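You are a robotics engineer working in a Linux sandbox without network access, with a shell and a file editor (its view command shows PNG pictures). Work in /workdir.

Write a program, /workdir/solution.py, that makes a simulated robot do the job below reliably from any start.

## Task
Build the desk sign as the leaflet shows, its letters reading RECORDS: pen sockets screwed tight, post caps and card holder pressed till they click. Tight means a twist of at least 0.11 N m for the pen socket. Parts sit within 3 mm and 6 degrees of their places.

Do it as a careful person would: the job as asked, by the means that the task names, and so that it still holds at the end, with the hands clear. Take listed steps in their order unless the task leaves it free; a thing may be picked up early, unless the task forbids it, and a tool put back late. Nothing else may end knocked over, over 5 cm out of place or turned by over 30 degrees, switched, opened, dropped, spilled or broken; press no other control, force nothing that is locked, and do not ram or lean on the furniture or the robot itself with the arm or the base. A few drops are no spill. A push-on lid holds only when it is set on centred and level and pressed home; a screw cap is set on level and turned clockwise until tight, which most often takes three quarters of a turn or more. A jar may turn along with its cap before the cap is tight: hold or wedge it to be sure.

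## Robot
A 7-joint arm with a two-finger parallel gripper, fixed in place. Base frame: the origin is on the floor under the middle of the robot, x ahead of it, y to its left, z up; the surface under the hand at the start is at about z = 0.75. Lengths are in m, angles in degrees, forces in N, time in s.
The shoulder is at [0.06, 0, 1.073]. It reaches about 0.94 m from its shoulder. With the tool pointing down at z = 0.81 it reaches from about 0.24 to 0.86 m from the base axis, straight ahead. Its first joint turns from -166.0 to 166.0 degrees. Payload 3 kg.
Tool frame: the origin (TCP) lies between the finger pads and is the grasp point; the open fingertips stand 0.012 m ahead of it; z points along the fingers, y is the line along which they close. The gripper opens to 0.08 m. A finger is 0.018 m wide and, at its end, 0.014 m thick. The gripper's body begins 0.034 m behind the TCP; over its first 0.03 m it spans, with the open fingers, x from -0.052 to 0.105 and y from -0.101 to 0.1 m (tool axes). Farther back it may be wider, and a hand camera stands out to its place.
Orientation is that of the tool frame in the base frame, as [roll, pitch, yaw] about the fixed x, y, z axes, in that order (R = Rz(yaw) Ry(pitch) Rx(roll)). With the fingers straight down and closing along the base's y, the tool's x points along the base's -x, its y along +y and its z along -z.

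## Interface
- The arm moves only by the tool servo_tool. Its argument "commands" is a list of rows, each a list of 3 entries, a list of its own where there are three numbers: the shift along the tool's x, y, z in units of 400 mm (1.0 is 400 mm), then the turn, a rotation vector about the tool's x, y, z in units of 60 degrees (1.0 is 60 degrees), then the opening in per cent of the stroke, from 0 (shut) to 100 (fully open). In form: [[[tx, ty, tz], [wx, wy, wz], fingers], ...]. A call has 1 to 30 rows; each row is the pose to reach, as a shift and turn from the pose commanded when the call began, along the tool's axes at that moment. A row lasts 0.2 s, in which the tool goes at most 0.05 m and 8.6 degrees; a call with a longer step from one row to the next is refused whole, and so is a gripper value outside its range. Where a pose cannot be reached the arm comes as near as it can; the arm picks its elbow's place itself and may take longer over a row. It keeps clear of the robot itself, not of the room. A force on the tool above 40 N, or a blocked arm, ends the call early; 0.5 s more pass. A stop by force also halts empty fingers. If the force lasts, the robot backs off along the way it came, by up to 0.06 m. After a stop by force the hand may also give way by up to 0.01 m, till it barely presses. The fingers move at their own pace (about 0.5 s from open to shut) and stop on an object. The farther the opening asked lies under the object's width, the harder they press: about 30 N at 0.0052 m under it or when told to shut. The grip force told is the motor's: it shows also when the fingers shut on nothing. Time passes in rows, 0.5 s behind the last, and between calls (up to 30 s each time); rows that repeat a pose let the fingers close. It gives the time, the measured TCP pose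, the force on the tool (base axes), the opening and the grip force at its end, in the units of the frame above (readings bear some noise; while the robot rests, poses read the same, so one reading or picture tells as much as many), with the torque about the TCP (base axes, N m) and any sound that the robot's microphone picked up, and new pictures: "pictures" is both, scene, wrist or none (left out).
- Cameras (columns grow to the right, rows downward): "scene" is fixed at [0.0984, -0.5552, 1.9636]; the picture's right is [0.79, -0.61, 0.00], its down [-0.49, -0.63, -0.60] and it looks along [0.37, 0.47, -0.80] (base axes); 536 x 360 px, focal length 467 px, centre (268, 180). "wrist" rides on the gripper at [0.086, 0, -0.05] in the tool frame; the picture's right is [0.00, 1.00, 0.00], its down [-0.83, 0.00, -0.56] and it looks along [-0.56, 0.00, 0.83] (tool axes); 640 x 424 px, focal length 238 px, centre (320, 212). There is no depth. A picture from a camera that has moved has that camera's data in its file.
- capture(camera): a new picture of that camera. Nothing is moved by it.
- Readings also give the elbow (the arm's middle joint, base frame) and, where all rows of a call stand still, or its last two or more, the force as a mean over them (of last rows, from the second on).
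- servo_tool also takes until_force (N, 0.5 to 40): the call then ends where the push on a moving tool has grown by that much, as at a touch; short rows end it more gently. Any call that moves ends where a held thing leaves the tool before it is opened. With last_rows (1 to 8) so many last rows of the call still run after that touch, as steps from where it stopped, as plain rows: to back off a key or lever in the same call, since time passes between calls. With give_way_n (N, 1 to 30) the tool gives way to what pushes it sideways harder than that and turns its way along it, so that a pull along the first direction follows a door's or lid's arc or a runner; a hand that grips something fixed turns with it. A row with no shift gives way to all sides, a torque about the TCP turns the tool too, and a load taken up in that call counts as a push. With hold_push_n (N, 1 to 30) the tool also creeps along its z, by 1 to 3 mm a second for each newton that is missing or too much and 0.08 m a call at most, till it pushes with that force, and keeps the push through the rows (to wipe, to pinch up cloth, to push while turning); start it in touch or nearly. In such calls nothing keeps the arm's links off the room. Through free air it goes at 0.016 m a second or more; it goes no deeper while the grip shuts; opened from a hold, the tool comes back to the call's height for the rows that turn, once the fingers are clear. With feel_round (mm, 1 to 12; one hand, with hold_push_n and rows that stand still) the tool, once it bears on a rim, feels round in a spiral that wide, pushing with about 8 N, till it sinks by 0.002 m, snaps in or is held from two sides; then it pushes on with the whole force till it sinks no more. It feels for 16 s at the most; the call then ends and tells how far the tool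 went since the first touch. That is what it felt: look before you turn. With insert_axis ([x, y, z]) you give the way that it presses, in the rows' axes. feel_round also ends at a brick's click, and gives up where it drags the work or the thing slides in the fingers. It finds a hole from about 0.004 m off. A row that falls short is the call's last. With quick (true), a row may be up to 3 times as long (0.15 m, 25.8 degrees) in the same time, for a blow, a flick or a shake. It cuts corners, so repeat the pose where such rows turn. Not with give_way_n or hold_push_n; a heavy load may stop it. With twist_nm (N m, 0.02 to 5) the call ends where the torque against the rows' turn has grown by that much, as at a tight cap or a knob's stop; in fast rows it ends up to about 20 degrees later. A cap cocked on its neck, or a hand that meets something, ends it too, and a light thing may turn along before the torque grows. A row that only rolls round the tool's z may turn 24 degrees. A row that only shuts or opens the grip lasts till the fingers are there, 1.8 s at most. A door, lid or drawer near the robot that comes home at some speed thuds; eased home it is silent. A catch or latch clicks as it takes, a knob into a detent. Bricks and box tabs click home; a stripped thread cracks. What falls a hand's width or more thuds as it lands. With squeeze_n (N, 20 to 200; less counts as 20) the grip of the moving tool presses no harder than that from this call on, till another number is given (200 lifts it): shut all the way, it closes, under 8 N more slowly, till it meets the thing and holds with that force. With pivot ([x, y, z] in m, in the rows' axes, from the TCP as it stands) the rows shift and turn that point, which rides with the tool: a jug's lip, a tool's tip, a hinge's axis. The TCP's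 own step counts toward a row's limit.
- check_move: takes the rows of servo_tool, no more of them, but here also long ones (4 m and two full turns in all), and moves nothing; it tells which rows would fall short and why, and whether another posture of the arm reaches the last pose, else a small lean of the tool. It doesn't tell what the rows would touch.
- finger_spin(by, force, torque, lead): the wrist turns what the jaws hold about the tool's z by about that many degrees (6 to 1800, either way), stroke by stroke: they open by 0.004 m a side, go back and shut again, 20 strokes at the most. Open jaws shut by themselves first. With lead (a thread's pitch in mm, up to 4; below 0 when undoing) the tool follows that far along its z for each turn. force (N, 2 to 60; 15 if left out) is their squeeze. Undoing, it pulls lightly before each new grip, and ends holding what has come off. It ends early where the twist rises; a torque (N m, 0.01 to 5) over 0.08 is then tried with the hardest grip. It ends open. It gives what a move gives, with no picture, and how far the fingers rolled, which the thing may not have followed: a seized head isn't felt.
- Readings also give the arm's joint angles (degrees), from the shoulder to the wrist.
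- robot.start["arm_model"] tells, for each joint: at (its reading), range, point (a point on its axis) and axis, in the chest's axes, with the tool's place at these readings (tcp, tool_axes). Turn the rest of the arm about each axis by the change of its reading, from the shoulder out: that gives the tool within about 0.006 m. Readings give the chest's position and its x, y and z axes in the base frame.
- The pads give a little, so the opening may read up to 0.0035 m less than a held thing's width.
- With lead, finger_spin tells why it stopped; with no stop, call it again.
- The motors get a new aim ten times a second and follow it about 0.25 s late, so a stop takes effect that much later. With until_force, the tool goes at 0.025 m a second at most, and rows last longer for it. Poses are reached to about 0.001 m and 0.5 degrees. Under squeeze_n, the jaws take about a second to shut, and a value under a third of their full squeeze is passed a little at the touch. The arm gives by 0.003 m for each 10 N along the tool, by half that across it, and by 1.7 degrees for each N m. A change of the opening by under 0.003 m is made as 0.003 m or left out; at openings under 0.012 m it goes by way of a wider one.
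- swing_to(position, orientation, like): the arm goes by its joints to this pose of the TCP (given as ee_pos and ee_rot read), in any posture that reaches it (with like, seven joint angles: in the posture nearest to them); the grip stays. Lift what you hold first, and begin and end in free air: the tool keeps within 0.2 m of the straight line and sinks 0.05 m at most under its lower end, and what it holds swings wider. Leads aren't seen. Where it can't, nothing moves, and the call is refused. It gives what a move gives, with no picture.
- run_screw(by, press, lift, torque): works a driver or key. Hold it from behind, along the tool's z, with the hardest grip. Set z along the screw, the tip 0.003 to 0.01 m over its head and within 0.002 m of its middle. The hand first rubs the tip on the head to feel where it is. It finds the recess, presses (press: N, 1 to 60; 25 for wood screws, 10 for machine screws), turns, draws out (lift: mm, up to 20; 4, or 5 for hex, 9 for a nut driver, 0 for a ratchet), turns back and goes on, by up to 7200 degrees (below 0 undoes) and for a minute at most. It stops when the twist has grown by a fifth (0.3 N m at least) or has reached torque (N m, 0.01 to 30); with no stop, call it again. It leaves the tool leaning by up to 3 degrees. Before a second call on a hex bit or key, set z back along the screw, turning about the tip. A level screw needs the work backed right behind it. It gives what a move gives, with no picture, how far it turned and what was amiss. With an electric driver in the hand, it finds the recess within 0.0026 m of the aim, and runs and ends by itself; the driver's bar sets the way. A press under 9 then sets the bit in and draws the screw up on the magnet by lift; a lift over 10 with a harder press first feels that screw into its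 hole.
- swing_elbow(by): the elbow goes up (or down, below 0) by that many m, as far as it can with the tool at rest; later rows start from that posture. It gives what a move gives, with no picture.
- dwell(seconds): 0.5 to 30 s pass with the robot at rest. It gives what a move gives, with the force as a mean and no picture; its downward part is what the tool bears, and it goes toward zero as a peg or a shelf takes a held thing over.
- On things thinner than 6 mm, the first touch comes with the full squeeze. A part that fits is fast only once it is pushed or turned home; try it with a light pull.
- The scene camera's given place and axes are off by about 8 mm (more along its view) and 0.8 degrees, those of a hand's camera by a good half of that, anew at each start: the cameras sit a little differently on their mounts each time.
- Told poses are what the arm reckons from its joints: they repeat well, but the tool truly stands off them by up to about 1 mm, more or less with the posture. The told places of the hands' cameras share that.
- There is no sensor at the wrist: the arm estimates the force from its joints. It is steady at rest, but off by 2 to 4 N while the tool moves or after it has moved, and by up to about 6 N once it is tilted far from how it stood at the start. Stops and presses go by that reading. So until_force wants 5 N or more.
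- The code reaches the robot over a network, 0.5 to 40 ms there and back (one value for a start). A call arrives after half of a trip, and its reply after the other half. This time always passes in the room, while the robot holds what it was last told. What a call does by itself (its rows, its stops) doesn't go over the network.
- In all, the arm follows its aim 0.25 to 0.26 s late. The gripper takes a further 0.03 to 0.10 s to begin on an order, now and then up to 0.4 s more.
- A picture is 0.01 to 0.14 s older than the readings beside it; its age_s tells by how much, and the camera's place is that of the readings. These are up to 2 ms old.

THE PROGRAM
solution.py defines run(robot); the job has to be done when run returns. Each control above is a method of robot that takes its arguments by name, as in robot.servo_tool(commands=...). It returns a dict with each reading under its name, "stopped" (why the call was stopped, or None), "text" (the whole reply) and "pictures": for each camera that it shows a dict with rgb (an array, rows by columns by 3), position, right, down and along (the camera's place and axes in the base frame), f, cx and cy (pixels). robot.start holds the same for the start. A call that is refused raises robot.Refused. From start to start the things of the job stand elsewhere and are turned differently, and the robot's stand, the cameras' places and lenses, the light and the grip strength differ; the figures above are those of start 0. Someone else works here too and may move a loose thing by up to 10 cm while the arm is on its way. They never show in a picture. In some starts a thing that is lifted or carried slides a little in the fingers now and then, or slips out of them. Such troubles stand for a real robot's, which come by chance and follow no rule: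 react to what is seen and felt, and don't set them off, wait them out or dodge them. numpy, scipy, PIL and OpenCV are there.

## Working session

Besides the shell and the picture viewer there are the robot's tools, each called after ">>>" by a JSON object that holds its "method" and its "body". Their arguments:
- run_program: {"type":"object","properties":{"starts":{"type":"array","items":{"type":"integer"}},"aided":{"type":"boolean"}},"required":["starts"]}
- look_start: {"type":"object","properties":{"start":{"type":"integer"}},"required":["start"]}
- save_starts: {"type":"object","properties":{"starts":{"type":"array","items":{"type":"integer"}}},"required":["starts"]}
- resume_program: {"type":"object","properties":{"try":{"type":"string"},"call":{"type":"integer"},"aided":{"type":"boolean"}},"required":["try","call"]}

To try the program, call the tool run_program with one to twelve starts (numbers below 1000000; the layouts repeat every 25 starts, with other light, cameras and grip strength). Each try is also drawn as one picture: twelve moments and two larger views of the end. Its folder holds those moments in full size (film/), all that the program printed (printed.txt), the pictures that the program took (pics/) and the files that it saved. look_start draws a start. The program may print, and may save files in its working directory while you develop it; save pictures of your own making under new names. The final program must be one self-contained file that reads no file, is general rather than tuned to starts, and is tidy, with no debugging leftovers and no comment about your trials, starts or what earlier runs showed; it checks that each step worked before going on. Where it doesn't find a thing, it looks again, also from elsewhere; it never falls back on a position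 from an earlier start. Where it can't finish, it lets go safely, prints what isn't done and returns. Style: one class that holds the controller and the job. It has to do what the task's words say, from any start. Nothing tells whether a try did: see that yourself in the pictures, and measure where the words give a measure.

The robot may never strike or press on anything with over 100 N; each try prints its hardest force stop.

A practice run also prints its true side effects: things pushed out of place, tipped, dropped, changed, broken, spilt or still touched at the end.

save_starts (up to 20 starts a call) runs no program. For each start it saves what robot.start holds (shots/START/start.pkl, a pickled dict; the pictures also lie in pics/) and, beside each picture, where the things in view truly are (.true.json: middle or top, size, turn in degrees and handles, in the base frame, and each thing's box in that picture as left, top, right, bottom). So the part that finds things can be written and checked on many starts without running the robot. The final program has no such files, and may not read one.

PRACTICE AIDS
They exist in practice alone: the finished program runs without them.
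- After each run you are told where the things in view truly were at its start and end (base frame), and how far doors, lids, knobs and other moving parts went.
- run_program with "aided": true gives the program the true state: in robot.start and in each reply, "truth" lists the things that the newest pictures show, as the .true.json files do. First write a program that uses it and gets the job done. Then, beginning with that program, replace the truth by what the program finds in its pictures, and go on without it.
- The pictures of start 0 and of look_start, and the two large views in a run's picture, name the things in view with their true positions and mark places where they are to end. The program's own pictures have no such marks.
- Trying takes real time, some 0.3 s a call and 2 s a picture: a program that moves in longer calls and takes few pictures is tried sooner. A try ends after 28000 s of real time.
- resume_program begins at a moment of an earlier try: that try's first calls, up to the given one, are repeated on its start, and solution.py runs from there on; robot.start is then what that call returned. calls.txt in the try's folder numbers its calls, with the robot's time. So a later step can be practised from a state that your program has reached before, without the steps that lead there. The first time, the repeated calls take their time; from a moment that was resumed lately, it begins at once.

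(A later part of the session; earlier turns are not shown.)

>>> {"method": "run_program", "body": {"starts": [1,2,4,6,8,10,12,16,19,22,23,24]}}

```text
start 1: the program ran to its end; ended at 704 s after 468 calls; force stops 0; side effects: none; picture: runs/037_start1/film.png
truly, at the start (base frame, m): sign plinth middle [0.585, 0.01, 0.766], turned -90.0 degrees; letter block middle [0.759, 0.263, 0.763], turned 0.0 degrees; letter block middle [0.58, 0.335, 0.78], turned -90.0 degrees; letter block middle [0.426, 0.234, 0.772], turned 160.0 degrees; letter block middle [0.515, 0.425, 0.78], turned -90.0 degrees; letter block middle [0.58, 0.275, 0.78], turned -90.0 degrees; letter block middle [0.741, 0.355, 0.772], turned -154.0 degrees; letter block middle [0.515, 0.305, 0.78], turned -90.0 degrees; grooved post middle [0.648, 0.43, 0.802], turned -90.0 degrees; grooved post middle [0.648, 0.375, 0.802], turned -90.0 degrees; name plate middle [0.7, 0.335, 0.788], turned -90.0 degrees; red desk pen middle [0.684, -0.413, 0.834], turned -90.0 degrees; blue desk pen middle [0.685, -0.353, 0.834], turned -90.0 degrees; clip pot middle [0.514, -0.189, 0.781], turned -147.0 degrees; card pack middle [0.685, -0.25, 0.794], turned -90.0 degrees; violet inkpot middle [0.563, -0.347, 0.791], turned -48.0 degrees
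truly, at the end (base frame, m): sign plinth middle [0.585, 0.01, 0.766], turned -90.0 degrees; letter block middle [0.759, 0.263, 0.763], turned 0.0 degrees; letter block middle [0.58, 0.335, 0.78], turned -90.0 degrees; letter block middle [0.426, 0.234, 0.772], turned 160.0 degrees; letter block middle [0.515, 0.425, 0.78], turned -90.0 degrees; letter block middle [0.58, 0.275, 0.78], turned -90.0 degrees; letter block middle [0.741, 0.355, 0.772], turned -154.0 degrees; letter block middle [0.515, 0.305, 0.78], turned -90.0 degrees; grooved post middle [0.643, -0.08, 0.802], turned 90.0 degrees; grooved post middle [0.643, 0.1, 0.802], turned -90.0 degrees; name plate middle [0.325, -0.252, 0.752], turned -178.0 degrees; red desk pen middle [0.684, -0.413, 0.834], turned -90.0 degrees; blue desk pen middle [0.685, -0.353, 0.834], turned -90.0 degrees; clip pot middle [0.514, -0.189, 0.781], turned -147.0 degrees; card pack middle [0.685, -0.25, 0.794], turned -90.0 degrees; violet inkpot middle [0.563, -0.347, 0.791], turned -48.0 degrees
no name plate is to be seen; no name plate is to be seen; there is no room to take the name plate; the name plate is not where it was; seated ['post', 'post']; calls 468 cpu 122

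start 2: the program ran to its end; ended at 877 s after 547 calls; force stops 0; side effects: none; picture: runs/037_start2/film.png
truly, at the start (base frame, m): sign plinth middle [0.644, -0.147, 0.766], turned -90.0 degrees; letter block middle [0.565, 0.215, 0.78], turned -90.0 degrees; letter block middle [0.63, 0.185, 0.78], turned -90.0 degrees; letter block middle [0.565, 0.095, 0.78], turned -90.0 degrees; letter block middle [0.565, 0.275, 0.78], turned -90.0 degrees; letter block middle [0.63, 0.125, 0.78], turned -90.0 degrees; letter block middle [0.63, 0.245, 0.78], turned -90.0 degrees; letter block middle [0.493, 0.136, 0.772], turned 44.0 degrees; grooved post middle [0.698, 0.28, 0.802], turned -90.0 degrees; grooved post middle [0.698, 0.225, 0.802], turned -90.0 degrees; name plate middle [0.75, 0.185, 0.788], turned -90.0 degrees; red desk pen middle [0.726, -0.561, 0.834], turned -87.0 degrees; blue desk pen middle [0.723, -0.501, 0.834], turned -87.0 degrees; clip pot middle [0.589, -0.552, 0.781], turned -159.0 degrees; card pack middle [0.717, -0.398, 0.794], turned -87.0 degrees; violet inkpot middle [0.551, -0.433, 0.791], turned 130.0 degrees
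truly, at the end (base frame, m): sign plinth middle [0.644, -0.147, 0.766], turned -90.0 degrees; letter block middle [0.565, 0.215, 0.78], turned -90.0 degrees; letter block middle [0.63, 0.185, 0.78], turned -90.0 degrees; letter block middle [0.565, 0.095, 0.78], turned -90.0 degrees; letter block middle [0.565, 0.275, 0.78], turned -90.0 degrees; letter block middle [0.63, 0.125, 0.78], turned -90.0 degrees; letter block middle [0.63, 0.245, 0.78], turned -90.0 degrees; letter block middle [0.493, 0.136, 0.772], turned 44.0 degrees; grooved post middle [0.703, -0.237, 0.802], turned 90.0 degrees; grooved post middle [0.702, -0.057, 0.802], turned -90.0 degrees; name plate middle [0.393, 0.263, 0.752], turned 140.0 degrees; red desk pen middle [0.726, -0.561, 0.834], turned -87.0 degrees; blue desk pen middle [0.723, -0.501, 0.834], turned -87.0 degrees; clip pot middle [0.589, -0.552, 0.781], turned -159.0 degrees; card pack middle [0.717, -0.398, 0.794], turned -87.0 degrees; violet inkpot middle [0.551, -0.433, 0.791], turned 130.0 degrees
the name plate cannot be read; the name plate is not where it was; no name plate is to be seen; the name plate cannot be read; seated ['post', 'post']; calls 547 cpu 153

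start 4: the program ran to its end; ended at 533 s after 350 calls; force stops 0; side effects: none; picture: runs/037_start4/film.png
truly, at the start (base frame, m): sign plinth middle [0.585, 0.01, 0.766], turned -90.0 degrees; letter block middle [0.733, 0.29, 0.772], turned -140.0 degrees; letter block middle [0.581, 0.339, 0.78], turned -102.0 degrees; letter block middle [0.498, 0.265, 0.78], turned -102.0 degrees; letter block middle [0.536, 0.441, 0.78], turned -102.0 degrees; letter block middle [0.568, 0.28, 0.78], turned -102.0 degrees; letter block middle [0.593, 0.398, 0.78], turned -102.0 degrees; letter block middle [0.511, 0.323, 0.78], turned -102.0 degrees; grooved post middle [0.667, 0.418, 0.802], turned -102.0 degrees; grooved post middle [0.655, 0.364, 0.802], turned -102.0 degrees; name plate middle [0.698, 0.314, 0.788], turned -102.0 degrees; red desk pen middle [0.679, -0.409, 0.834], turned -92.0 degrees; blue desk pen middle [0.682, -0.349, 0.834], turned -92.0 degrees; clip pot middle [0.587, -0.401, 0.781], turned -67.0 degrees; card pack middle [0.686, -0.247, 0.794], turned -92.0 degrees; violet inkpot middle [0.489, -0.342, 0.791], turned 118.0 degrees
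truly, at the end (base frame, m): sign plinth middle [0.585, 0.01, 0.766], turned -90.0 degrees; letter block middle [0.733, 0.29, 0.772], turned -140.0 degrees; letter block middle [0.581, 0.339, 0.78], turned -102.0 degrees; letter block middle [0.498, 0.265, 0.78], turned -102.0 degrees; letter block middle [0.536, 0.441, 0.78], turned -102.0 degrees; letter block middle [0.568, 0.28, 0.78], turned -102.0 degrees; letter block middle [0.593, 0.398, 0.78], turned -102.0 degrees; letter block middle [0.511, 0.323, 0.78], turned -102.0 degrees; grooved post middle [0.643, -0.08, 0.802], turned 90.0 degrees; grooved post middle [0.643, 0.1, 0.802], turned -90.0 degrees; name plate middle [0.586, 0.191, 0.772], turned -2.0 degrees; red desk pen middle [0.679, -0.409, 0.834], turned -92.0 degrees; blue desk pen middle [0.682, -0.349, 0.834], turned -92.0 degrees; clip pot middle [0.587, -0.401, 0.781], turned -67.0 degrees; card pack middle [0.686, -0.247, 0.794], turned -92.0 degrees; violet inkpot middle [0.489, -0.342, 0.791], turned 118.0 degrees
the name plate cannot be read; the name plate cannot be read; there is no room to take the name plate; the name plate is not where it was; seated ['post', 'post']; calls 350 cpu 84

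start 6: the program ran to its end; ended at 813 s after 551 calls; force stops 0; side effects: none; picture: runs/037_start6/film.png
truly, at the start (base frame, m): sign plinth middle [0.585, 0.06, 0.766], turned -90.0 degrees; letter block middle [0.515, 0.415, 0.78], turned -90.0 degrees; letter block middle [0.747, 0.391, 0.772], turned 88.0 degrees; letter block middle [0.515, 0.295, 0.78], turned -90.0 degrees; letter block middle [0.515, 0.475, 0.78], turned -90.0 degrees; letter block middle [0.749, 0.471, 0.772], turned 163.0 degrees; letter block middle [0.734, 0.324, 0.772], turned 178.0 degrees; letter block middle [0.357, 0.296, 0.772], turned 155.0 degrees; grooved post middle [0.648, 0.48, 0.802], turned -90.0 degrees; grooved post middle [0.648, 0.425, 0.802], turned -90.0 degrees; name plate middle [0.7, 0.385, 0.788], turned -90.0 degrees; red desk pen middle [0.665, -0.368, 0.834], turned -91.0 degrees; blue desk pen middle [0.667, -0.308, 0.834], turned -91.0 degrees; clip pot middle [0.576, -0.232, 0.781], turned -146.0 degrees; card pack middle [0.669, -0.205, 0.794], turned -91.0 degrees; violet inkpot middle [0.52, -0.117, 0.783], turned 65.0 degrees
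truly, at the end (base frame, m): sign plinth middle [0.585, 0.06, 0.766], turned -90.0 degrees; letter block middle [0.515, 0.415, 0.78], turned -90.0 degrees; letter block middle [0.747, 0.397, 0.772], turned 72.0 degrees; letter block middle [0.515, 0.295, 0.78], turned -90.0 degrees; letter block middle [0.515, 0.475, 0.78], turned -90.0 degrees; letter block middle [0.749, 0.471, 0.772], turned 163.0 degrees; letter block middle [0.736, 0.353, 0.758], turned 175.0 degrees; letter block middle [0.357, 0.296, 0.772], turned 155.0 degrees; grooved post middle [0.643, -0.03, 0.802], turned 90.0 degrees; grooved post middle [0.643, 0.15, 0.802], turned -90.0 degrees; name plate middle [0.378, -0.067, 0.752], turned 64.0 degrees; red desk pen middle [0.665, -0.368, 0.834], turned -91.0 degrees; blue desk pen middle [0.667, -0.308, 0.834], turned -91.0 degrees; clip pot middle [0.576, -0.232, 0.781], turned -146.0 degrees; card pack middle [0.669, -0.205, 0.794], turned -91.0 degrees; violet inkpot middle [0.52, -0.117, 0.783], turned 66.0 degrees
no name plate is to be seen; no name plate is to be seen; the name plate is not where it was; no name plate is to be seen; seated ['post', 'post']; calls 551 cpu 160

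start 8: the program ran to its end; ended at 692 s after 482 calls; force stops 0; side effects: none; picture: runs/037_start8/film.png
truly, at the start (base frame, m): sign plinth middle [0.583, -0.093, 0.766], turned -90.0 degrees; letter block middle [0.515, 0.265, 0.78], turned -90.0 degrees; letter block middle [0.744, 0.172, 0.772], turned 172.0 degrees; letter block middle [0.372, 0.136, 0.772], turned 109.0 degrees; letter block middle [0.515, 0.325, 0.78], turned -90.0 degrees; letter block middle [0.778, 0.261, 0.763], turned 18.0 degrees; letter block middle [0.58, 0.295, 0.78], turned -90.0 degrees; letter block middle [0.515, 0.205, 0.78], turned -90.0 degrees; grooved post middle [0.648, 0.33, 0.802], turned -90.0 degrees; grooved post middle [0.648, 0.275, 0.802], turned -90.0 degrees; name plate middle [0.7, 0.235, 0.788], turned -90.0 degrees; red desk pen middle [0.684, -0.513, 0.834], turned -90.0 degrees; blue desk pen middle [0.685, -0.453, 0.834], turned -90.0 degrees; clip pot middle [0.525, -0.51, 0.781], turned -90.0 degrees; card pack middle [0.685, -0.35, 0.794], turned -90.0 degrees; violet inkpot middle [0.487, -0.288, 0.791], turned 94.0 degrees
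truly, at the end (base frame, m): sign plinth middle [0.583, -0.093, 0.766], turned -90.0 degrees; letter block middle [0.515, 0.265, 0.78], turned -90.0 degrees; letter block middle [0.744, 0.172, 0.772], turned 172.0 degrees; letter block middle [0.372, 0.136, 0.772], turned 109.0 degrees; letter block middle [0.515, 0.325, 0.78], turned -90.0 degrees; letter block middle [0.778, 0.261, 0.763], turned 18.0 degrees; letter block middle [0.58, 0.295, 0.78], turned -90.0 degrees; letter block middle [0.515, 0.205, 0.78], turned -90.0 degrees; grooved post middle [0.641, -0.002, 0.802], turned -90.0 degrees; grooved post middle [0.642, -0.183, 0.802], turned 90.0 degrees; name plate middle [0.328, -0.228, 0.752], turned -171.0 degrees; red desk pen middle [0.684, -0.513, 0.834], turned -90.0 degrees; blue desk pen middle [0.685, -0.453, 0.834], turned -90.0 degrees; clip pot middle [0.525, -0.51, 0.781], turned -90.0 degrees; card pack middle [0.685, -0.35, 0.794], turned -90.0 degrees; violet inkpot middle [0.487, -0.288, 0.791], turned 94.0 degrees
no name plate is to be seen; no name plate is to be seen; no name plate is to be seen; no name plate is to be seen; seated ['post', 'post']; calls 482 cpu 133

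start 10: the program ran to its end; ended at 850 s after 574 calls; force stops 0; side effects: none; picture: runs/037_start10/film.png
truly, at the start (base frame, m): sign plinth middle [0.635, -0.14, 0.766], turned -90.0 degrees; letter block middle [0.565, 0.215, 0.78], turned -90.0 degrees; letter block middle [0.63, 0.185, 0.78], turned -90.0 degrees; letter block middle [0.516, 0.127, 0.772], turned 102.0 degrees; letter block middle [0.789, 0.277, 0.772], turned -133.0 degrees; letter block middle [0.63, 0.125, 0.78], turned -90.0 degrees; letter block middle [0.789, 0.204, 0.772], turned 30.0 degrees; letter block middle [0.368, 0.106, 0.772], turned 65.0 degrees; grooved post middle [0.698, 0.28, 0.802], turned -90.0 degrees; grooved post middle [0.698, 0.225, 0.802], turned -90.0 degrees; name plate middle [0.75, 0.185, 0.788], turned -90.0 degrees; red desk pen middle [0.734, -0.563, 0.834], turned -90.0 degrees; blue desk pen middle [0.735, -0.503, 0.834], turned -90.0 degrees; clip pot middle [0.575, -0.56, 0.781], turned -90.0 degrees; card pack middle [0.735, -0.4, 0.794], turned -90.0 degrees; violet inkpot middle [0.633, -0.551, 0.791], turned -168.0 degrees
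truly, at the end (base frame, m): sign plinth middle [0.634, -0.14, 0.766], turned -90.0 degrees; letter block middle [0.565, 0.215, 0.78], turned -90.0 degrees; letter block middle [0.63, 0.185, 0.78], turned -90.0 degrees; letter block middle [0.516, 0.127, 0.772], turned 102.0 degrees; letter block middle [0.789, 0.277, 0.772], turned -133.0 degrees; letter block middle [0.63, 0.125, 0.78], turned -90.0 degrees; letter block middle [0.789, 0.204, 0.772], turned 30.0 degrees; letter block middle [0.368, 0.106, 0.772], turned 65.0 degrees; grooved post middle [0.693, -0.23, 0.802], turned 90.0 degrees; grooved post middle [0.692, -0.05, 0.802], turned -90.0 degrees; name plate middle [0.39, -0.151, 0.752], turned 58.0 degrees; red desk pen middle [0.734, -0.563, 0.834], turned -90.0 degrees; blue desk pen middle [0.735, -0.503, 0.834], turned -90.0 degrees; clip pot middle [0.575, -0.56, 0.781], turned -90.0 degrees; card pack middle [0.735, -0.4, 0.794], turned -90.0 degrees; violet inkpot middle [0.633, -0.551, 0.791], turned -168.0 degrees
no name plate is to be seen; the name plate is not where it was; no name plate is to be seen; no name plate is to be seen; seated ['post', 'post']; calls 574 cpu 165

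start 12: the program ran to its end; ended at 304 s after 168 calls; force stops 0; side effects: none; picture: runs/037_start12/film.png
truly, at the start (base frame, m): sign plinth middle [0.685, -0.04, 0.766], turned -90.0 degrees; letter block middle [0.615, 0.315, 0.78], turned -90.0 degrees; letter block middle [0.68, 0.285, 0.78], turned -90.0 degrees; letter block middle [0.512, 0.195, 0.772], turned -127.0 degrees; letter block middle [0.615, 0.375, 0.78], turned -90.0 degrees; letter block middle [0.68, 0.225, 0.78], turned -90.0 degrees; letter block middle [0.68, 0.345, 0.78], turned -90.0 degrees; letter block middle [0.615, 0.255, 0.78], turned -90.0 degrees; grooved post middle [0.748, 0.38, 0.802], turned -90.0 degrees; grooved post middle [0.748, 0.325, 0.802], turned -90.0 degrees; name plate middle [0.8, 0.285, 0.788], turned -90.0 degrees; red desk pen middle [0.778, -0.455, 0.834], turned -86.0 degrees; blue desk pen middle [0.774, -0.395, 0.834], turned -86.0 degrees; clip pot middle [0.649, -0.267, 0.781], turned 25.0 degrees; card pack middle [0.767, -0.292, 0.794], turned -86.0 degrees; violet inkpot middle [0.607, -0.403, 0.791], turned -158.0 degrees
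truly, at the end (base frame, m): sign plinth middle [0.685, -0.04, 0.766], turned -90.0 degrees; letter block middle [0.615, 0.316, 0.78], turned -90.0 degrees; letter block middle [0.68, 0.286, 0.78], turned -90.0 degrees; letter block middle [0.512, 0.195, 0.772], turned -127.0 degrees; letter block middle [0.615, 0.376, 0.78], turned -90.0 degrees; letter block middle [0.68, 0.226, 0.78], turned -90.0 degrees; letter block middle [0.68, 0.346, 0.78], turned -90.0 degrees; letter block middle [0.615, 0.256, 0.78], turned -90.0 degrees; grooved post middle [0.743, -0.13, 0.802], turned 90.0 degrees; grooved post middle [0.743, 0.05, 0.802], turned -90.0 degrees; name plate middle [0.744, -0.04, 0.804], turned 90.0 degrees; red desk pen middle [0.778, -0.455, 0.834], turned -86.0 degrees; blue desk pen middle [0.774, -0.395, 0.834], turned -86.0 degrees; clip pot middle [0.649, -0.267, 0.781], turned 25.0 degrees; card pack middle [0.767, -0.292, 0.794], turned -86.0 degrees; violet inkpot middle [0.607, -0.403, 0.791], turned -158.0 degrees
LAID FLAT; seated ['post', 'post', 'name plate']; calls 168 cpu 32

start 16: the program ran to its end; ended at 762 s after 526 calls; force stops 0; side effects: none; picture: runs/037_start16/film.png
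truly, at the start (base frame, m): sign plinth middle [0.595, -0.042, 0.766], turned -94.0 degrees; letter block middle [0.742, 0.372, 0.772], turned 66.0 degrees; letter block middle [0.58, 0.285, 0.78], turned -90.0 degrees; letter block middle [0.359, 0.188, 0.772], turned 73.0 degrees; letter block middle [0.739, 0.254, 0.772], turned 21.0 degrees; letter block middle [0.58, 0.225, 0.78], turned -90.0 degrees; letter block middle [0.58, 0.345, 0.78], turned -90.0 degrees; letter block middle [0.431, 0.239, 0.772], turned -71.0 degrees; grooved post middle [0.648, 0.38, 0.802], turned -90.0 degrees; grooved post middle [0.648, 0.325, 0.802], turned -90.0 degrees; name plate middle [0.7, 0.285, 0.788], turned -90.0 degrees; red desk pen middle [0.684, -0.463, 0.834], turned -90.0 degrees; blue desk pen middle [0.685, -0.403, 0.834], turned -90.0 degrees; clip pot middle [0.434, -0.46, 0.768], turned -93.0 degrees; card pack middle [0.685, -0.3, 0.794], turned -90.0 degrees; violet inkpot middle [0.486, -0.258, 0.791], turned 66.0 degrees
truly, at the end (base frame, m): sign plinth middle [0.595, -0.042, 0.766], turned -94.0 degrees; letter block middle [0.742, 0.372, 0.772], turned 66.0 degrees; letter block middle [0.58, 0.285, 0.78], turned -90.0 degrees; letter block middle [0.359, 0.188, 0.772], turned 73.0 degrees; letter block middle [0.739, 0.254, 0.772], turned 21.0 degrees; letter block middle [0.58, 0.225, 0.78], turned -90.0 degrees; letter block middle [0.58, 0.345, 0.78], turned -90.0 degrees; letter block middle [0.431, 0.239, 0.772], turned -71.0 degrees; grooved post middle [0.646, -0.137, 0.802], turned 86.0 degrees; grooved post middle [0.66, 0.043, 0.802], turned -94.0 degrees; name plate middle [0.344, -0.113, 0.752], turned 53.0 degrees; red desk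 pen middle [0.684, -0.463, 0.834], turned -90.0 degrees; blue desk pen middle [0.685, -0.403, 0.834], turned -90.0 degrees; clip pot middle [0.434, -0.46, 0.768], turned -93.0 degrees; card pack middle [0.685, -0.3, 0.794], turned -90.0 degrees; violet inkpot middle [0.486, -0.258, 0.791], turned 66.0 degrees
no name plate is to be seen; the name plate cannot be read; no name plate is to be seen; the name plate is not where it was; seated ['post', 'post']; calls 526 cpu 129

start 19: the program ran to its end; ended at 377 s after 238 calls; force stops 0; side effects: none; picture: runs/037_start19/film.png
truly, at the start (base frame, m): sign plinth middle [0.635, -0.09, 0.766], turned -90.0 degrees; letter block middle [0.565, 0.265, 0.78], turned -90.0 degrees; letter block middle [0.63, 0.235, 0.78], turned -90.0 degrees; letter block middle [0.565, 0.145, 0.78], turned -90.0 degrees; letter block middle [0.565, 0.325, 0.78], turned -90.0 degrees; letter block middle [0.798, 0.231, 0.772], turned -172.0 degrees; letter block middle [0.63, 0.295, 0.78], turned -90.0 degrees; letter block middle [0.449, 0.128, 0.772], turned 28.0 degrees; grooved post middle [0.698, 0.33, 0.802], turned -90.0 degrees; grooved post middle [0.698, 0.275, 0.802], turned -90.0 degrees; name plate middle [0.75, 0.235, 0.788], turned -90.0 degrees; red desk pen middle [0.734, -0.513, 0.834], turned -90.0 degrees; blue desk pen middle [0.735, -0.453, 0.834], turned -90.0 degrees; clip pot middle [0.58, -0.429, 0.781], turned -31.0 degrees; card pack middle [0.735, -0.35, 0.794], turned -90.0 degrees; violet inkpot middle [0.498, -0.405, 0.765], turned -33.0 degrees
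truly, at the end (base frame, m): sign plinth middle [0.635, -0.09, 0.766], turned -90.0 degrees; letter block middle [0.565, 0.267, 0.78], turned -90.0 degrees; letter block middle [0.63, 0.236, 0.78], turned -90.0 degrees; letter block middle [0.565, 0.147, 0.78], turned -90.0 degrees; letter block middle [0.565, 0.327, 0.78], turned -90.0 degrees; letter block middle [0.798, 0.231, 0.772], turned -172.0 degrees; letter block middle [0.63, 0.296, 0.78], turned -90.0 degrees; letter block middle [0.449, 0.128, 0.772], turned 28.0 degrees; grooved post middle [0.693, -0.18, 0.802], turned 90.0 degrees; grooved post middle [0.693, 0.0, 0.802], turned -90.0 degrees; name plate middle [0.694, -0.09, 0.804], turned 90.0 degrees; red desk pen middle [0.734, -0.513, 0.834], turned -90.0 degrees; blue desk pen middle [0.735, -0.453, 0.834], turned -90.0 degrees; clip pot middle [0.58, -0.429, 0.781], turned -31.0 degrees; card pack middle [0.735, -0.35, 0.794], turned -90.0 degrees; violet inkpot middle [0.498, -0.405, 0.765], turned -33.0 degrees
LAID FLAT; there is no room to take the name plate; there is no room to take the name plate; there is no room to take the name plate; seated ['post', 'post', 'name plate']; calls 238 cpu 47

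start 22: the program ran to its end; ended at 884 s after 583 calls; force stops 0; side effects: none; picture: runs/037_start22/film.png
truly, at the start (base frame, m): sign plinth middle [0.591, 0.004, 0.766], turned -93.0 degrees; letter block middle [0.515, 0.365, 0.78], turned -90.0 degrees; letter block middle [0.58, 0.335, 0.78], turned -90.0 degrees; letter block middle [0.432, 0.243, 0.772], turned 13.0 degrees; letter block middle [0.515, 0.425, 0.78], turned -90.0 degrees; letter block middle [0.58, 0.275, 0.78], turned -90.0 degrees; letter block middle [0.58, 0.395, 0.78], turned -90.0 degrees; letter block middle [0.371, 0.282, 0.772], turned -36.0 degrees; grooved post middle [0.648, 0.43, 0.802], turned -90.0 degrees; grooved post middle [0.648, 0.375, 0.802], turned -90.0 degrees; name plate middle [0.7, 0.335, 0.788], turned -90.0 degrees; red desk pen middle [0.684, -0.413, 0.834], turned -90.0 degrees; blue desk pen middle [0.685, -0.353, 0.834], turned -90.0 degrees; clip pot middle [0.528, -0.36, 0.781], turned 83.0 degrees; card pack middle [0.685, -0.25, 0.794], turned -90.0 degrees; violet inkpot middle [0.524, -0.214, 0.791], turned 164.0 degrees
truly, at the end (base frame, m): sign plinth middle [0.589, 0.003, 0.766], turned -93.0 degrees; letter block middle [0.515, 0.365, 0.78], turned -90.0 degrees; letter block middle [0.58, 0.335, 0.78], turned -90.0 degrees; letter block middle [0.432, 0.243, 0.772], turned 13.0 degrees; letter block middle [0.515, 0.425, 0.78], turned -90.0 degrees; letter block middle [0.58, 0.275, 0.78], turned -90.0 degrees; letter block middle [0.58, 0.395, 0.78], turned -90.0 degrees; letter block middle [0.371, 0.282, 0.772], turned -36.0 degrees; grooved post middle [0.643, -0.09, 0.802], turned 87.0 degrees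; grooved post middle [0.651, 0.09, 0.802], turned -93.0 degrees; name plate middle [0.329, -0.315, 0.752], turned 52.0 degrees; red desk pen middle [0.684, -0.413, 0.834], turned -90.0 degrees; blue desk pen middle [0.685, -0.353, 0.834], turned -90.0 degrees; clip pot middle [0.528, -0.36, 0.781], turned 83.0 degrees; card pack middle [0.685, -0.25, 0.794], turned -90.0 degrees; violet inkpot middle [0.524, -0.214, 0.791], turned 164.0 degrees
no name plate is to be seen; no name plate is to be seen; no name plate is to be seen; no name plate is to be seen; seated ['post', 'post']; calls 583 cpu 134

start 23: the program ran to its end; ended at 799 s after 510 calls; force stops 0; side effects: none; picture: runs/037_start23/film.png
truly, at the start (base frame, m): sign plinth middle [0.35, -0.477, 0.766], turned -135.0 degrees; letter block middle [0.552, -0.177, 0.78], turned -135.0 degrees; letter block middle [0.753, -0.299, 0.772], turned 167.0 degrees; letter block middle [0.467, -0.262, 0.78], turned -135.0 degrees; letter block middle [0.685, -0.367, 0.772], turned -114.0 degrees; letter block middle [0.534, -0.286, 0.78], turned -135.0 degrees; letter block middle [0.619, -0.201, 0.78], turned -135.0 degrees; letter block middle [0.377, -0.149, 0.772], turned -167.0 degrees; grooved post middle [0.692, -0.225, 0.802], turned -135.0 degrees; grooved post middle [0.653, -0.264, 0.802], turned -135.0 degrees; name plate middle [0.661, -0.329, 0.788], turned -135.0 degrees; red desk pen middle [0.121, -0.847, 0.834], turned -135.0 degrees; blue desk pen middle [0.164, -0.804, 0.834], turned -135.0 degrees; clip pot middle [-0.041, -0.66, 0.768], turned -135.0 degrees; card pack middle [0.237, -0.732, 0.794], turned -135.0 degrees; violet inkpot middle [0.112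, -0.636, 0.791], turned 159.0 degrees
truly, at the end (base frame, m): sign plinth middle [0.35, -0.477, 0.766], turned -135.0 degrees; letter block middle [0.552, -0.177, 0.78], turned -135.0 degrees; letter block middle [0.753, -0.299, 0.772], turned 167.0 degrees; letter block middle [0.467, -0.262, 0.78], turned -135.0 degrees; letter block middle [0.685, -0.367, 0.772], turned -114.0 degrees; letter block middle [0.534, -0.286, 0.78], turned -135.0 degrees; letter block middle [0.619, -0.201, 0.78], turned -135.0 degrees; letter block middle [0.377, -0.149, 0.772], turned -167.0 degrees; grooved post middle [0.455, -0.454, 0.802], turned -135.0 degrees; grooved post middle [0.327, -0.582, 0.802], turned 45.0 degrees; name plate middle [0.206, -0.278, 0.752], turned -144.0 degrees; red desk pen middle [0.121, -0.847, 0.834], turned -135.0 degrees; blue desk pen middle [0.164, -0.804, 0.834], turned -135.0 degrees; clip pot middle [-0.041, -0.66, 0.768], turned -135.0 degrees; card pack middle [0.237, -0.732, 0.794], turned -135.0 degrees; violet inkpot middle [0.112, -0.636, 0.791], turned 159.0 degrees
there is no room to take the name plate; no name plate is to be seen; there is no room to take the name plate; no name plate is to be seen; seated ['post', 'post']; calls 510 cpu 133

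start 24: the program ran to its end; ended at 721 s after 499 calls; force stops 0; side effects: none; picture: runs/037_start24/film.png
truly, at the start (base frame, m): sign plinth middle [0.456, -0.442, 0.766], turned -135.0 degrees; letter block middle [0.658, -0.141, 0.78], turned -135.0 degrees; letter block middle [0.808, -0.335, 0.758], turned 21.0 degrees; letter block middle [0.573, -0.226, 0.78], turned -135.0 degrees; letter block middle [0.7, -0.099, 0.78], turned -135.0 degrees; letter block middle [0.763, -0.354, 0.772], turned 123.0 degrees; letter block middle [0.725, -0.166, 0.78], turned -135.0 degrees; letter block middle [0.615, -0.184, 0.78], turned -135.0 degrees; grooved post middle [0.798, -0.19, 0.802], turned -135.0 degrees; grooved post middle [0.759, -0.228, 0.802], turned -135.0 degrees; name plate middle [0.767, -0.293, 0.788], turned -135.0 degrees; red desk pen middle [0.227, -0.811, 0.834], turned -135.0 degrees; blue desk pen middle [0.27, -0.769, 0.834], turned -135.0 degrees; clip pot middle [0.117, -0.697, 0.781], turned -135.0 degrees; card pack middle [0.343, -0.697, 0.794], turned -135.0 degrees; violet inkpot middle [0.182, -0.593, 0.791], turned -38.0 degrees
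truly, at the end (base frame, m): sign plinth middle [0.456, -0.442, 0.766], turned -135.0 degrees; letter block middle [0.658, -0.141, 0.78], turned -135.0 degrees; letter block middle [0.808, -0.335, 0.758], turned 21.0 degrees; letter block middle [0.573, -0.226, 0.78], turned -135.0 degrees; letter block middle [0.7, -0.099, 0.78], turned -135.0 degrees; letter block middle [0.763, -0.354, 0.772], turned 123.0 degrees; letter block middle [0.725, -0.166, 0.78], turned -135.0 degrees; letter block middle [0.615, -0.184, 0.78], turned -135.0 degrees; grooved post middle [0.561, -0.419, 0.802], turned -135.0 degrees; grooved post middle [0.433, -0.547, 0.802], turned 45.0 degrees; name plate middle [0.296, -0.301, 0.752], turned 160.0 degrees; red desk pen middle [0.227, -0.811, 0.834], turned -135.0 degrees; blue desk pen middle [0.27, -0.769, 0.834], turned -135.0 degrees; clip pot middle [0.117, -0.697, 0.781], turned -135.0 degrees; card pack middle [0.343, -0.697, 0.794], turned -135.0 degrees; violet inkpot middle [0.182, -0.593, 0.791], turned -38.0 degrees
no name plate is to be seen; no name plate is to be seen; no name plate is to be seen; the name plate is not where it was; seated ['post', 'post']; calls 499 cpu 134
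```

```bash
cd /workdir; for s in 1 2 4 6 8; do echo "== $s"; sed -n '/LAY/,$p' runs/037_start$s/log.txt | grep -v "follow\|^STEP\|     #" | cut -c1-170 | head -32; done
```

```text
== 1
  LAY #97 -22 (240.0 -260.0 -0.0 | -0.0 -0.0 -87.3) 1.137579154664953
  FORGET #103 name plate (240.2 -260.7 3.5 | -22.2 0.1 -87.3)
PRINT LAID FLAT
  FOUND #113 name plate 0.87 (231.1 -261.3 2.5 | 90.0 0.0 91.7)
  SEEK #113 name plate 1 -> 0
  STANDUP #113 (230.6 -260.9 2.5 | 90.0 -0.0 91.6) [ 1.8 -1.3]
  TAKE #113 post cap None (-242.7 55.1 14.0 | 0.0 0.0 106.1) tool (-242.7 55.1 33.0 | -180.0 0.0 106.1) open 31 cost 5.3 aside cpu 31
   refit #116 post cap 0.83 (-242.4 55.0 14.0 | 0.0 0.0 107.0) [0.3 -0.1 -0.0 | -0.0 -0.0 0.9] [ 0.  -0.9]
   refit #119 post cap 0.72 (-242.7 54.8 14.0 | 0.0 0.0 106.4) [-0.2 -0.3 0.0 | -0.0 -0.0 -0.6] [ 0.  -1.3]
   hold #126 0.76 [-0.0 -0.0 -0.2 | -0.0 -2.4 0.1]
   refit #131 post cap 0.77 (-119.8 -100.0 -0.0 | 0.0 0.0 89.9) [0.0 -0.3 0.0 | -0.0 -0.0 -0.0] [ 0.  -2.3]
  STANDUP #131 (230.6 -260.9 2.5 | 90.0 -0.0 91.6) [ 1.8 -1.3]
  TAKE #131 post cap None (-119.8 -100.0 -0.0 | 0.0 0.0 89.9) tool (-119.8 -96.9 18.6 | 180.0 -15.0 -90.1) open 31 cost 6.1 aside cpu 32
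   refit #135 post cap 0.67 (-119.8 -99.7 -0.0 | 0.0 0.0 90.3) [-0.1 0.3 -0.0 | 0.0 -0.0 0.4] [ 0.  -3.1]
   refit #138 post cap 0.62 (-119.8 -99.8 -0.0 | 0.0 0.0 89.9) [0.0 -0.1 0.0 | 0.0 -0.0 -0.4] [ 0.  -3.7]
   hold #145 0.67 [0.0 -0.1 -0.1 | 0.1 -0.2 -0.1]
   refit #150 post cap 0.67 (-40.1 100.7 -0.0 | 0.0 0.0 75.2) [-0.2 0.3 -0.0 | 0.0 -0.0 0.2] [ 0.  -5.3]
  STANDUP #150 (230.6 -260.9 2.5 | 90.0 -0.0 91.6) [ 1.8 -1.3]
  FORGET #150 name plate (231.1 -261.3 2.5 | 90.0 0.0 91.7)
PRINT there is no room to take the name plate
  FOUND #160 name plate 0.88 (230.6 -261.4 2.5 | 90.0 0.0 91.7)
  SEEK #160 name plate 1 -> 0
  STANDUP #160 (233.4 -260.8 2.5 | 90.0 -0.0 91.9) [ 1.9 -1.3]
  FORGET #160 name plate (230.6 -261.4 2.5 | 90.0 0.0 91.7)
PRINT there is no room to take the name plate
  FOUND #171 name plate 0.86 (230.7 -261.6 2.5 | 90.0 0.0 91.7)
  SEEK #171 name plate 1 -> 0
  STANDUP #171 (233.5 -261.0 2.5 | 90.0 -0.0 92.0) [ 1.9 -1.3]
  FORGET #171 name plate (230.7 -261.6 2.5 | 90.0 0.0 91.7)
PRINT there is no room to take the name plate
  FOUND #180 name plate 0.89 (230.8 -261.3 2.5 | 90.0 0.0 91.8)
  SEEK #180 name plate 1 -> 0
== 2
  LAY #96 22 (-400.0 -260.0 0.0 | -0.0 0.0 -134.4) 0.5009137880269023
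  FORGET #102 name plate (-400.0 -259.5 3.9 | 22.0 0.1 -134.8)
PRINT LAID FLAT
  FOUND #111 name plate 0.92 (-388.7 -268.5 2.5 | 90.0 0.0 -130.0)
  SEEK #111 name plate 1 -> 0
  STANDUP #111 (-389.0 -267.6 2.5 | 90.0 0.0 -130.1) [ 1.9 -1.3]
  FORGET #111 name plate (-388.7 -268.5 2.5 | 90.0 0.0 -130.0)
PRINT there is no room to take the name plate
  FOUND #120 name plate 0.92 (-388.6 -268.3 2.5 | 90.0 0.0 -129.9)
  SEEK #120 name plate 1 -> 0
  STANDUP #120 (-388.8 -267.4 2.5 | 90.0 0.0 -130.1) [ 1.9 -1.3]
  FORGET #120 name plate (-388.6 -268.3 2.5 | 90.0 0.0 -129.9)
PRINT there is no room to take the name plate
  FOUND #129 name plate 0.92 (-388.7 -268.6 2.5 | 90.0 0.0 -130.0)
  SEEK #129 name plate 1 -> 0
  STANDUP #129 (-389.0 -267.6 2.5 | 90.0 0.0 -130.1) [ 1.9 -1.3]
  FORGET #129 name plate (-388.7 -268.6 2.5 | 90.0 0.0 -130.0)
PRINT there is no room to take the name plate
  FOUND #138 name plate 0.90 (-388.8 -268.6 2.5 | 90.0 -0.0 -130.0)
  SEEK #138 name plate 1 -> 0
  STANDUP #138 (-389.1 -267.7 2.5 | 90.0 0.0 -130.1) [ 1.9 -1.3]
  FORGET #138 name plate (-388.8 -268.6 2.5 | 90.0 -0.0 -130.0)
PRINT there is no room to take the name plate
  FOUND #147 name plate 0.91 (-388.6 -268.5 2.5 | 90.0 -0.0 -130.0)
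  SEEK #147 name plate 1 -> 0
  STANDUP #147 (-388.9 -267.6 2.5 | 90.0 0.0 -130.1) [ 1.9 -1.3]
  FORGET #147 name plate (-388.6 -268.5 2.5 | 90.0 -0.0 -130.0)
PRINT there is no room to take the name plate
  FOUND #156 name plate 0.92 (-388.9 -268.3 2.5 | 90.0 0.0 -130.0)
  SEEK #156 name plate 1 -> 0
  STANDUP #156 (-389.1 -267.4 2.5 | 90.0 0.0 -130.2) [ 1.9 -1.3]
  FORGET #156 name plate (-388.9 -268.3 2.5 | 90.0 0.0 -130.0)
== 4
  LAY #97 22 (-360.0 -260.0 0.0 | 0.0 -0.0 -87.8) 0.4896759102376025
  FORGET #102 name plate (-360.1 -260.1 2.7 | 21.8 -0.2 -87.6)
PRINT LAID FLAT
  FOUND #111 name plate 0.47 (-401.7 -265.3 2.5 | 90.0 0.0 99.6)
  SEEK #111 name plate 1 -> 0
  STANDUP #111 (-343.7 -253.9 2.5 | -90.0 -0.0 99.3) [-0.  -1.3]
  TAKE #111 post cap None (-226.5 42.1 14.0 | -0.0 0.0 168.6) tool (-226.5 42.1 33.0 | -180.0 0.0 -101.4) open 31 cost 5.3 aside cpu 30
   refit #114 post cap 0.72 (-226.8 42.8 14.0 | -0.0 0.0 167.7) [-0.3 0.7 -0.0 | -0.0 -0.0 -0.9] [ 0.  -1.2]
   refit #117 post cap 0.66 (-226.9 43.3 14.0 | -0.0 0.0 167.6) [-0.1 0.6 -0.0 | -0.0 0.0 -0.1] [ 0.  -1.9]
   hold #123 0.79 [0.0 0.0 0.1 | 0.0 -2.0 -0.1]
   refit #129 post cap 0.74 (-39.4 99.0 0.0 | -0.0 0.0 164.9) [0.6 -0.8 0.0 | 0.0 -0.0 -0.2] [ 0.  -3.1]
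  STANDUP #129 (-343.7 -253.9 2.5 | 90.0 0.0 -80.7) [-0.  -1.3]
  TAKE #129 name plate None (-342.5 -255.3 2.5 | 90.0 -0.0 -80.4) tool (-372.1 -260.3 13.2 | -180.0 -0.0 -80.4) open 66 cost 3.2 aside cpu 31
   refit #132 name plate 0.87 (-344.5 -257.0 2.5 | 90.0 -0.0 -83.8) [-2.2 0.1 0.0 | 0.0 0.0 -3.4] [ 0.8 -1.7]
   refit #135 name plate 0.79 (-344.7 -256.7 2.5 | 90.0 0.0 -83.7) [-0.2 0.3 -0.0 | 0.0 0.0 0.1] [ 1.6 -2.1]
   refit #146 name plate 0.53 (-201.0 -5.5 2.2 | 60.0 0.0 89.8) [1.1 0.2 0.0 | 0.0 -0.0 -0.5] [ 1.2 -2.5]
  STANDUP #146 (-201.2 -4.6 2.2 | 60.0 -0.0 89.5) [ 1.2 -2.5]
  FORGET #153 name plate (-201.0 -5.5 2.2 | 60.0 0.0 89.8)
PRINT the name plate did not tip up
  FOUND #162 name plate 0.55 (-207.3 -1.2 16.5 | 90.0 0.0 90.5)
  SEEK #162 name plate 1 -> 0
   refit #166 name plate 0.44 (-207.2 -0.4 16.5 | 90.0 0.0 90.3) [0.1 0.7 -0.0 | -0.0 0.0 -0.2] [-1.4 -1.5]
   refit #168 name plate 0.58 (-207.3 0.0 16.5 | 90.0 0.0 89.4) [-0.1 -0.0 0.0 | -0.0 -0.0 -0.9] [-1.8 -2. ]
   refit #172 name plate 0.50 (-206.8 0.2 16.5 | 90.0 0.0 88.9) [0.5 -0.1 0.0 | 0.0 -0.0 -0.5] [-2.2 -2.4]
  STANDUP #172 (-206.9 1.3 16.5 | 90.0 -0.0 88.8) [-2.2 -2.4]
  FORGET #172 name plate (-206.8 0.2 16.5 | 90.0 0.0 88.9)
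PRINT the name plate cannot be read
  FOUND #181 name plate 0.56 (-207.5 -1.4 16.5 | 90.0 -0.0 90.4)
  SEEK #181 name plate 1 -> 0
   refit #184 name plate 0.46 (-207.5 -0.4 16.5 | 90.0 -0.0 90.1) [-0.0 0.9 -0.0 | -0.0 0.0 -0.2] [-1.4 -1.5]
   refit #186 name plate 0.74 (-210.6 1.9 16.5 | 90.0 -0.0 88.1) [-3.1 1.2 -0.0 | 0.0 -0.0 -2.0] [-1.5 -2. ]
  STANDUP #186 (-210.7 3.2 16.5 | 90.0 -0.0 87.9) [-1.5 -2. ]
== 6
  LAY #92 22 (120.0 -220.0 0.0 | -0.0 0.0 150.2) 0.2022418867449945
  FORGET #98 name plate (120.7 -219.5 3.0 | 21.7 0.1 150.1)
PRINT LAID FLAT
  FOUND #107 name plate 0.87 (114.1 -234.3 2.0 | 90.7 -0.7 153.8)
  SEEK #107 name plate 1 -> 0
  STANDUP #107 (113.7 -234.7 2.0 | 90.7 -0.7 153.9) [ 1.2 -1.3]
  TAKE #107 post cap None (-213.5 47.5 14.0 | -0.0 0.0 148.4) tool (-213.5 47.5 33.0 | -180.0 -0.0 -31.6) open 31 cost 5.3 aside cpu 39
   refit #110 post cap 0.68 (-213.5 46.9 14.0 | -0.0 0.0 150.0) [0.0 -0.6 0.0 | -0.0 0.0 1.6] [ 0. -1.]
   refit #113 post cap 0.57 (-213.3 47.3 14.0 | -0.0 0.0 149.8) [0.2 0.4 0.0 | -0.0 0.0 -0.2] [ 0.  -1.3]
   hold #119 0.87 [1.8 0.2 -1.5 | -0.1 -1.3 -0.4]
   refit #124 post cap 0.69 (-120.2 -139.3 -0.0 | -0.0 0.0 150.3) [-1.0 0.8 -0.0 | 0.0 0.0 0.2] [ 0.  -2.2]
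  STANDUP #124 (113.7 -234.7 2.0 | 90.7 -0.7 153.9) [ 1.2 -1.3]
  FORGET #124 name plate (114.1 -234.3 2.8 | 90.7 -0.7 153.8)
PRINT there is no room to take the name plate
  FOUND #133 name plate 0.53 (113.0 -235.3 2.5 | 90.0 0.0 152.1)
  SEEK #133 name plate 1 -> 0
  STANDUP #133 (111.9 -235.8 2.5 | 90.0 0.0 152.0) [-0.1 -1.3]
  FORGET #133 name plate (113.0 -235.3 2.5 | 90.0 0.0 152.1)
PRINT there is no room to take the name plate
  FOUND #142 name plate 0.81 (114.4 -234.5 2.0 | 91.3 -0.7 153.8)
  SEEK #142 name plate 1 -> 0
  STANDUP #142 (113.4 -234.9 2.0 | 91.3 -0.7 153.8) [ 1.3 -1.3]
  FORGET #142 name plate (114.4 -234.5 3.2 | 91.3 -0.7 153.8)
PRINT there is no room to take the name plate
  FOUND #151 name plate 0.81 (114.4 -234.5 2.0 | 91.7 -0.7 153.8)
  SEEK #151 name plate 1 -> 0
  STANDUP #151 (113.7 -234.9 2.0 | 91.7 -0.7 153.8) [ 1.3 -1.3]
  FORGET #151 name plate (114.4 -234.5 3.4 | 91.7 -0.7 153.8)
PRINT there is no room to take the name plate
  SEEK #192 name plate 1 -> 1
PRINT no name plate is to be seen
  FORGET #237 letter (-331.4 161.8 -0.0 | 0.0 0.0 178.1)
== 8
  LAY #115 -22 (120.0 -260.0 0.0 | 0.0 -0.0 -77.7) 0.6162722167482304
  FORGET #116 name plate (-299.2 94.0 106.9 | -1.1 0.3 -5.7)
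PRINT the name plate slipped out
  FOUND #128 name plate 0.77 (-326.8 118.6 8.0 | 0.0 -0.0 0.0)
  SEEK #128 name plate 1 -> 0
  TAKE #128 name plate   (-326.8 118.6 8.0 | 0.0 -0.0 0.0) tool (-305.8 118.6 42.0 | -180.0 -0.0 0.0) open 11 cost 0.3 home cpu 30
   refit #131 name plate 0.79 (-326.6 118.6 8.0 | 0.0 -0.0 -0.0) [0.2 0.0 0.0 | 0.0 -0.0 -0.1] [ 0.6 -0.3]
   refit #134 name plate 0.69 (-326.3 118.7 8.0 | 0.0 -0.0 0.0) [0.3 0.1 0.0 | -0.0 0.0 0.1] [ 0.6 -0.3]
  LAY #136 -22 (120.0 -260.0 0.0 | 0.0 -0.0 -77.7) 0.4408162399149895
  FORGET #141 name plate (119.8 -260.1 3.3 | -21.8 -0.1 -77.6)
PRINT LAID FLAT
  FOUND #151 name plate 0.88 (104.2 -261.4 2.5 | 90.0 -0.0 99.1)
  SEEK #151 name plate 1 -> 0
  STANDUP #151 (103.3 -261.3 2.5 | 90.0 -0.0 99.0) [ 1.7 -1.3]
  TAKE #151 post cap None (-210.7 44.6 14.0 | -0.0 0.0 141.7) tool (-210.7 44.6 33.0 | -180.0 0.0 -128.3) open 31 cost 5.3 aside cpu 32
   refit #154 post cap 0.86 (-210.5 43.4 14.0 | -0.0 0.0 143.3) [0.2 -1.2 0.0 | 0.0 -0.0 1.5] [ 0.  -1.7]
   refit #157 post cap 0.75 (-211.1 43.4 14.0 | -0.0 0.0 143.1) [-0.6 -0.1 -0.0 | 0.0 -0.0 -0.1] [ 0.  -2.4]
   hold #163 0.80 [-0.0 -0.0 -0.0 | -0.0 -2.3 -0.0]
   refit #168 post cap 0.64 (119.7 -140.0 -0.0 | -0.0 -0.0 74.8) [-0.1 -0.1 -0.0 | -0.0 -0.0 0.2] [ 0.  -2.9]
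  STANDUP #168 (103.3 -261.3 2.5 | 90.0 -0.0 99.0) [ 1.7 -1.3]
  FORGET #168 name plate (104.2 -261.4 2.5 | 90.0 -0.0 99.1)
PRINT there is no room to take the name plate
  FOUND #178 name plate 0.93 (104.0 -261.5 2.5 | 90.0 -0.0 99.1)
  SEEK #178 name plate 1 -> 0
  STANDUP #178 (103.9 -261.1 2.5 | 90.0 -0.0 99.2) [ 1.7 -1.3]
  FORGET #178 name plate (104.0 -261.5 2.5 | 90.0 -0.0 99.1)
PRINT there is no room to take the name plate
  FOUND #187 name plate 0.89 (104.0 -261.8 2.5 | 90.0 -0.0 99.1)
  SEEK #187 name plate 1 -> 0
  STANDUP #187 (103.1 -260.9 2.5 | 90.0 -0.0 99.1) [ 1.7 -1.3]
  FORGET #187 name plate (104.0 -261.8 2.5 | 90.0 -0.0 99.1)
PRINT there is no room to take the name plate
```

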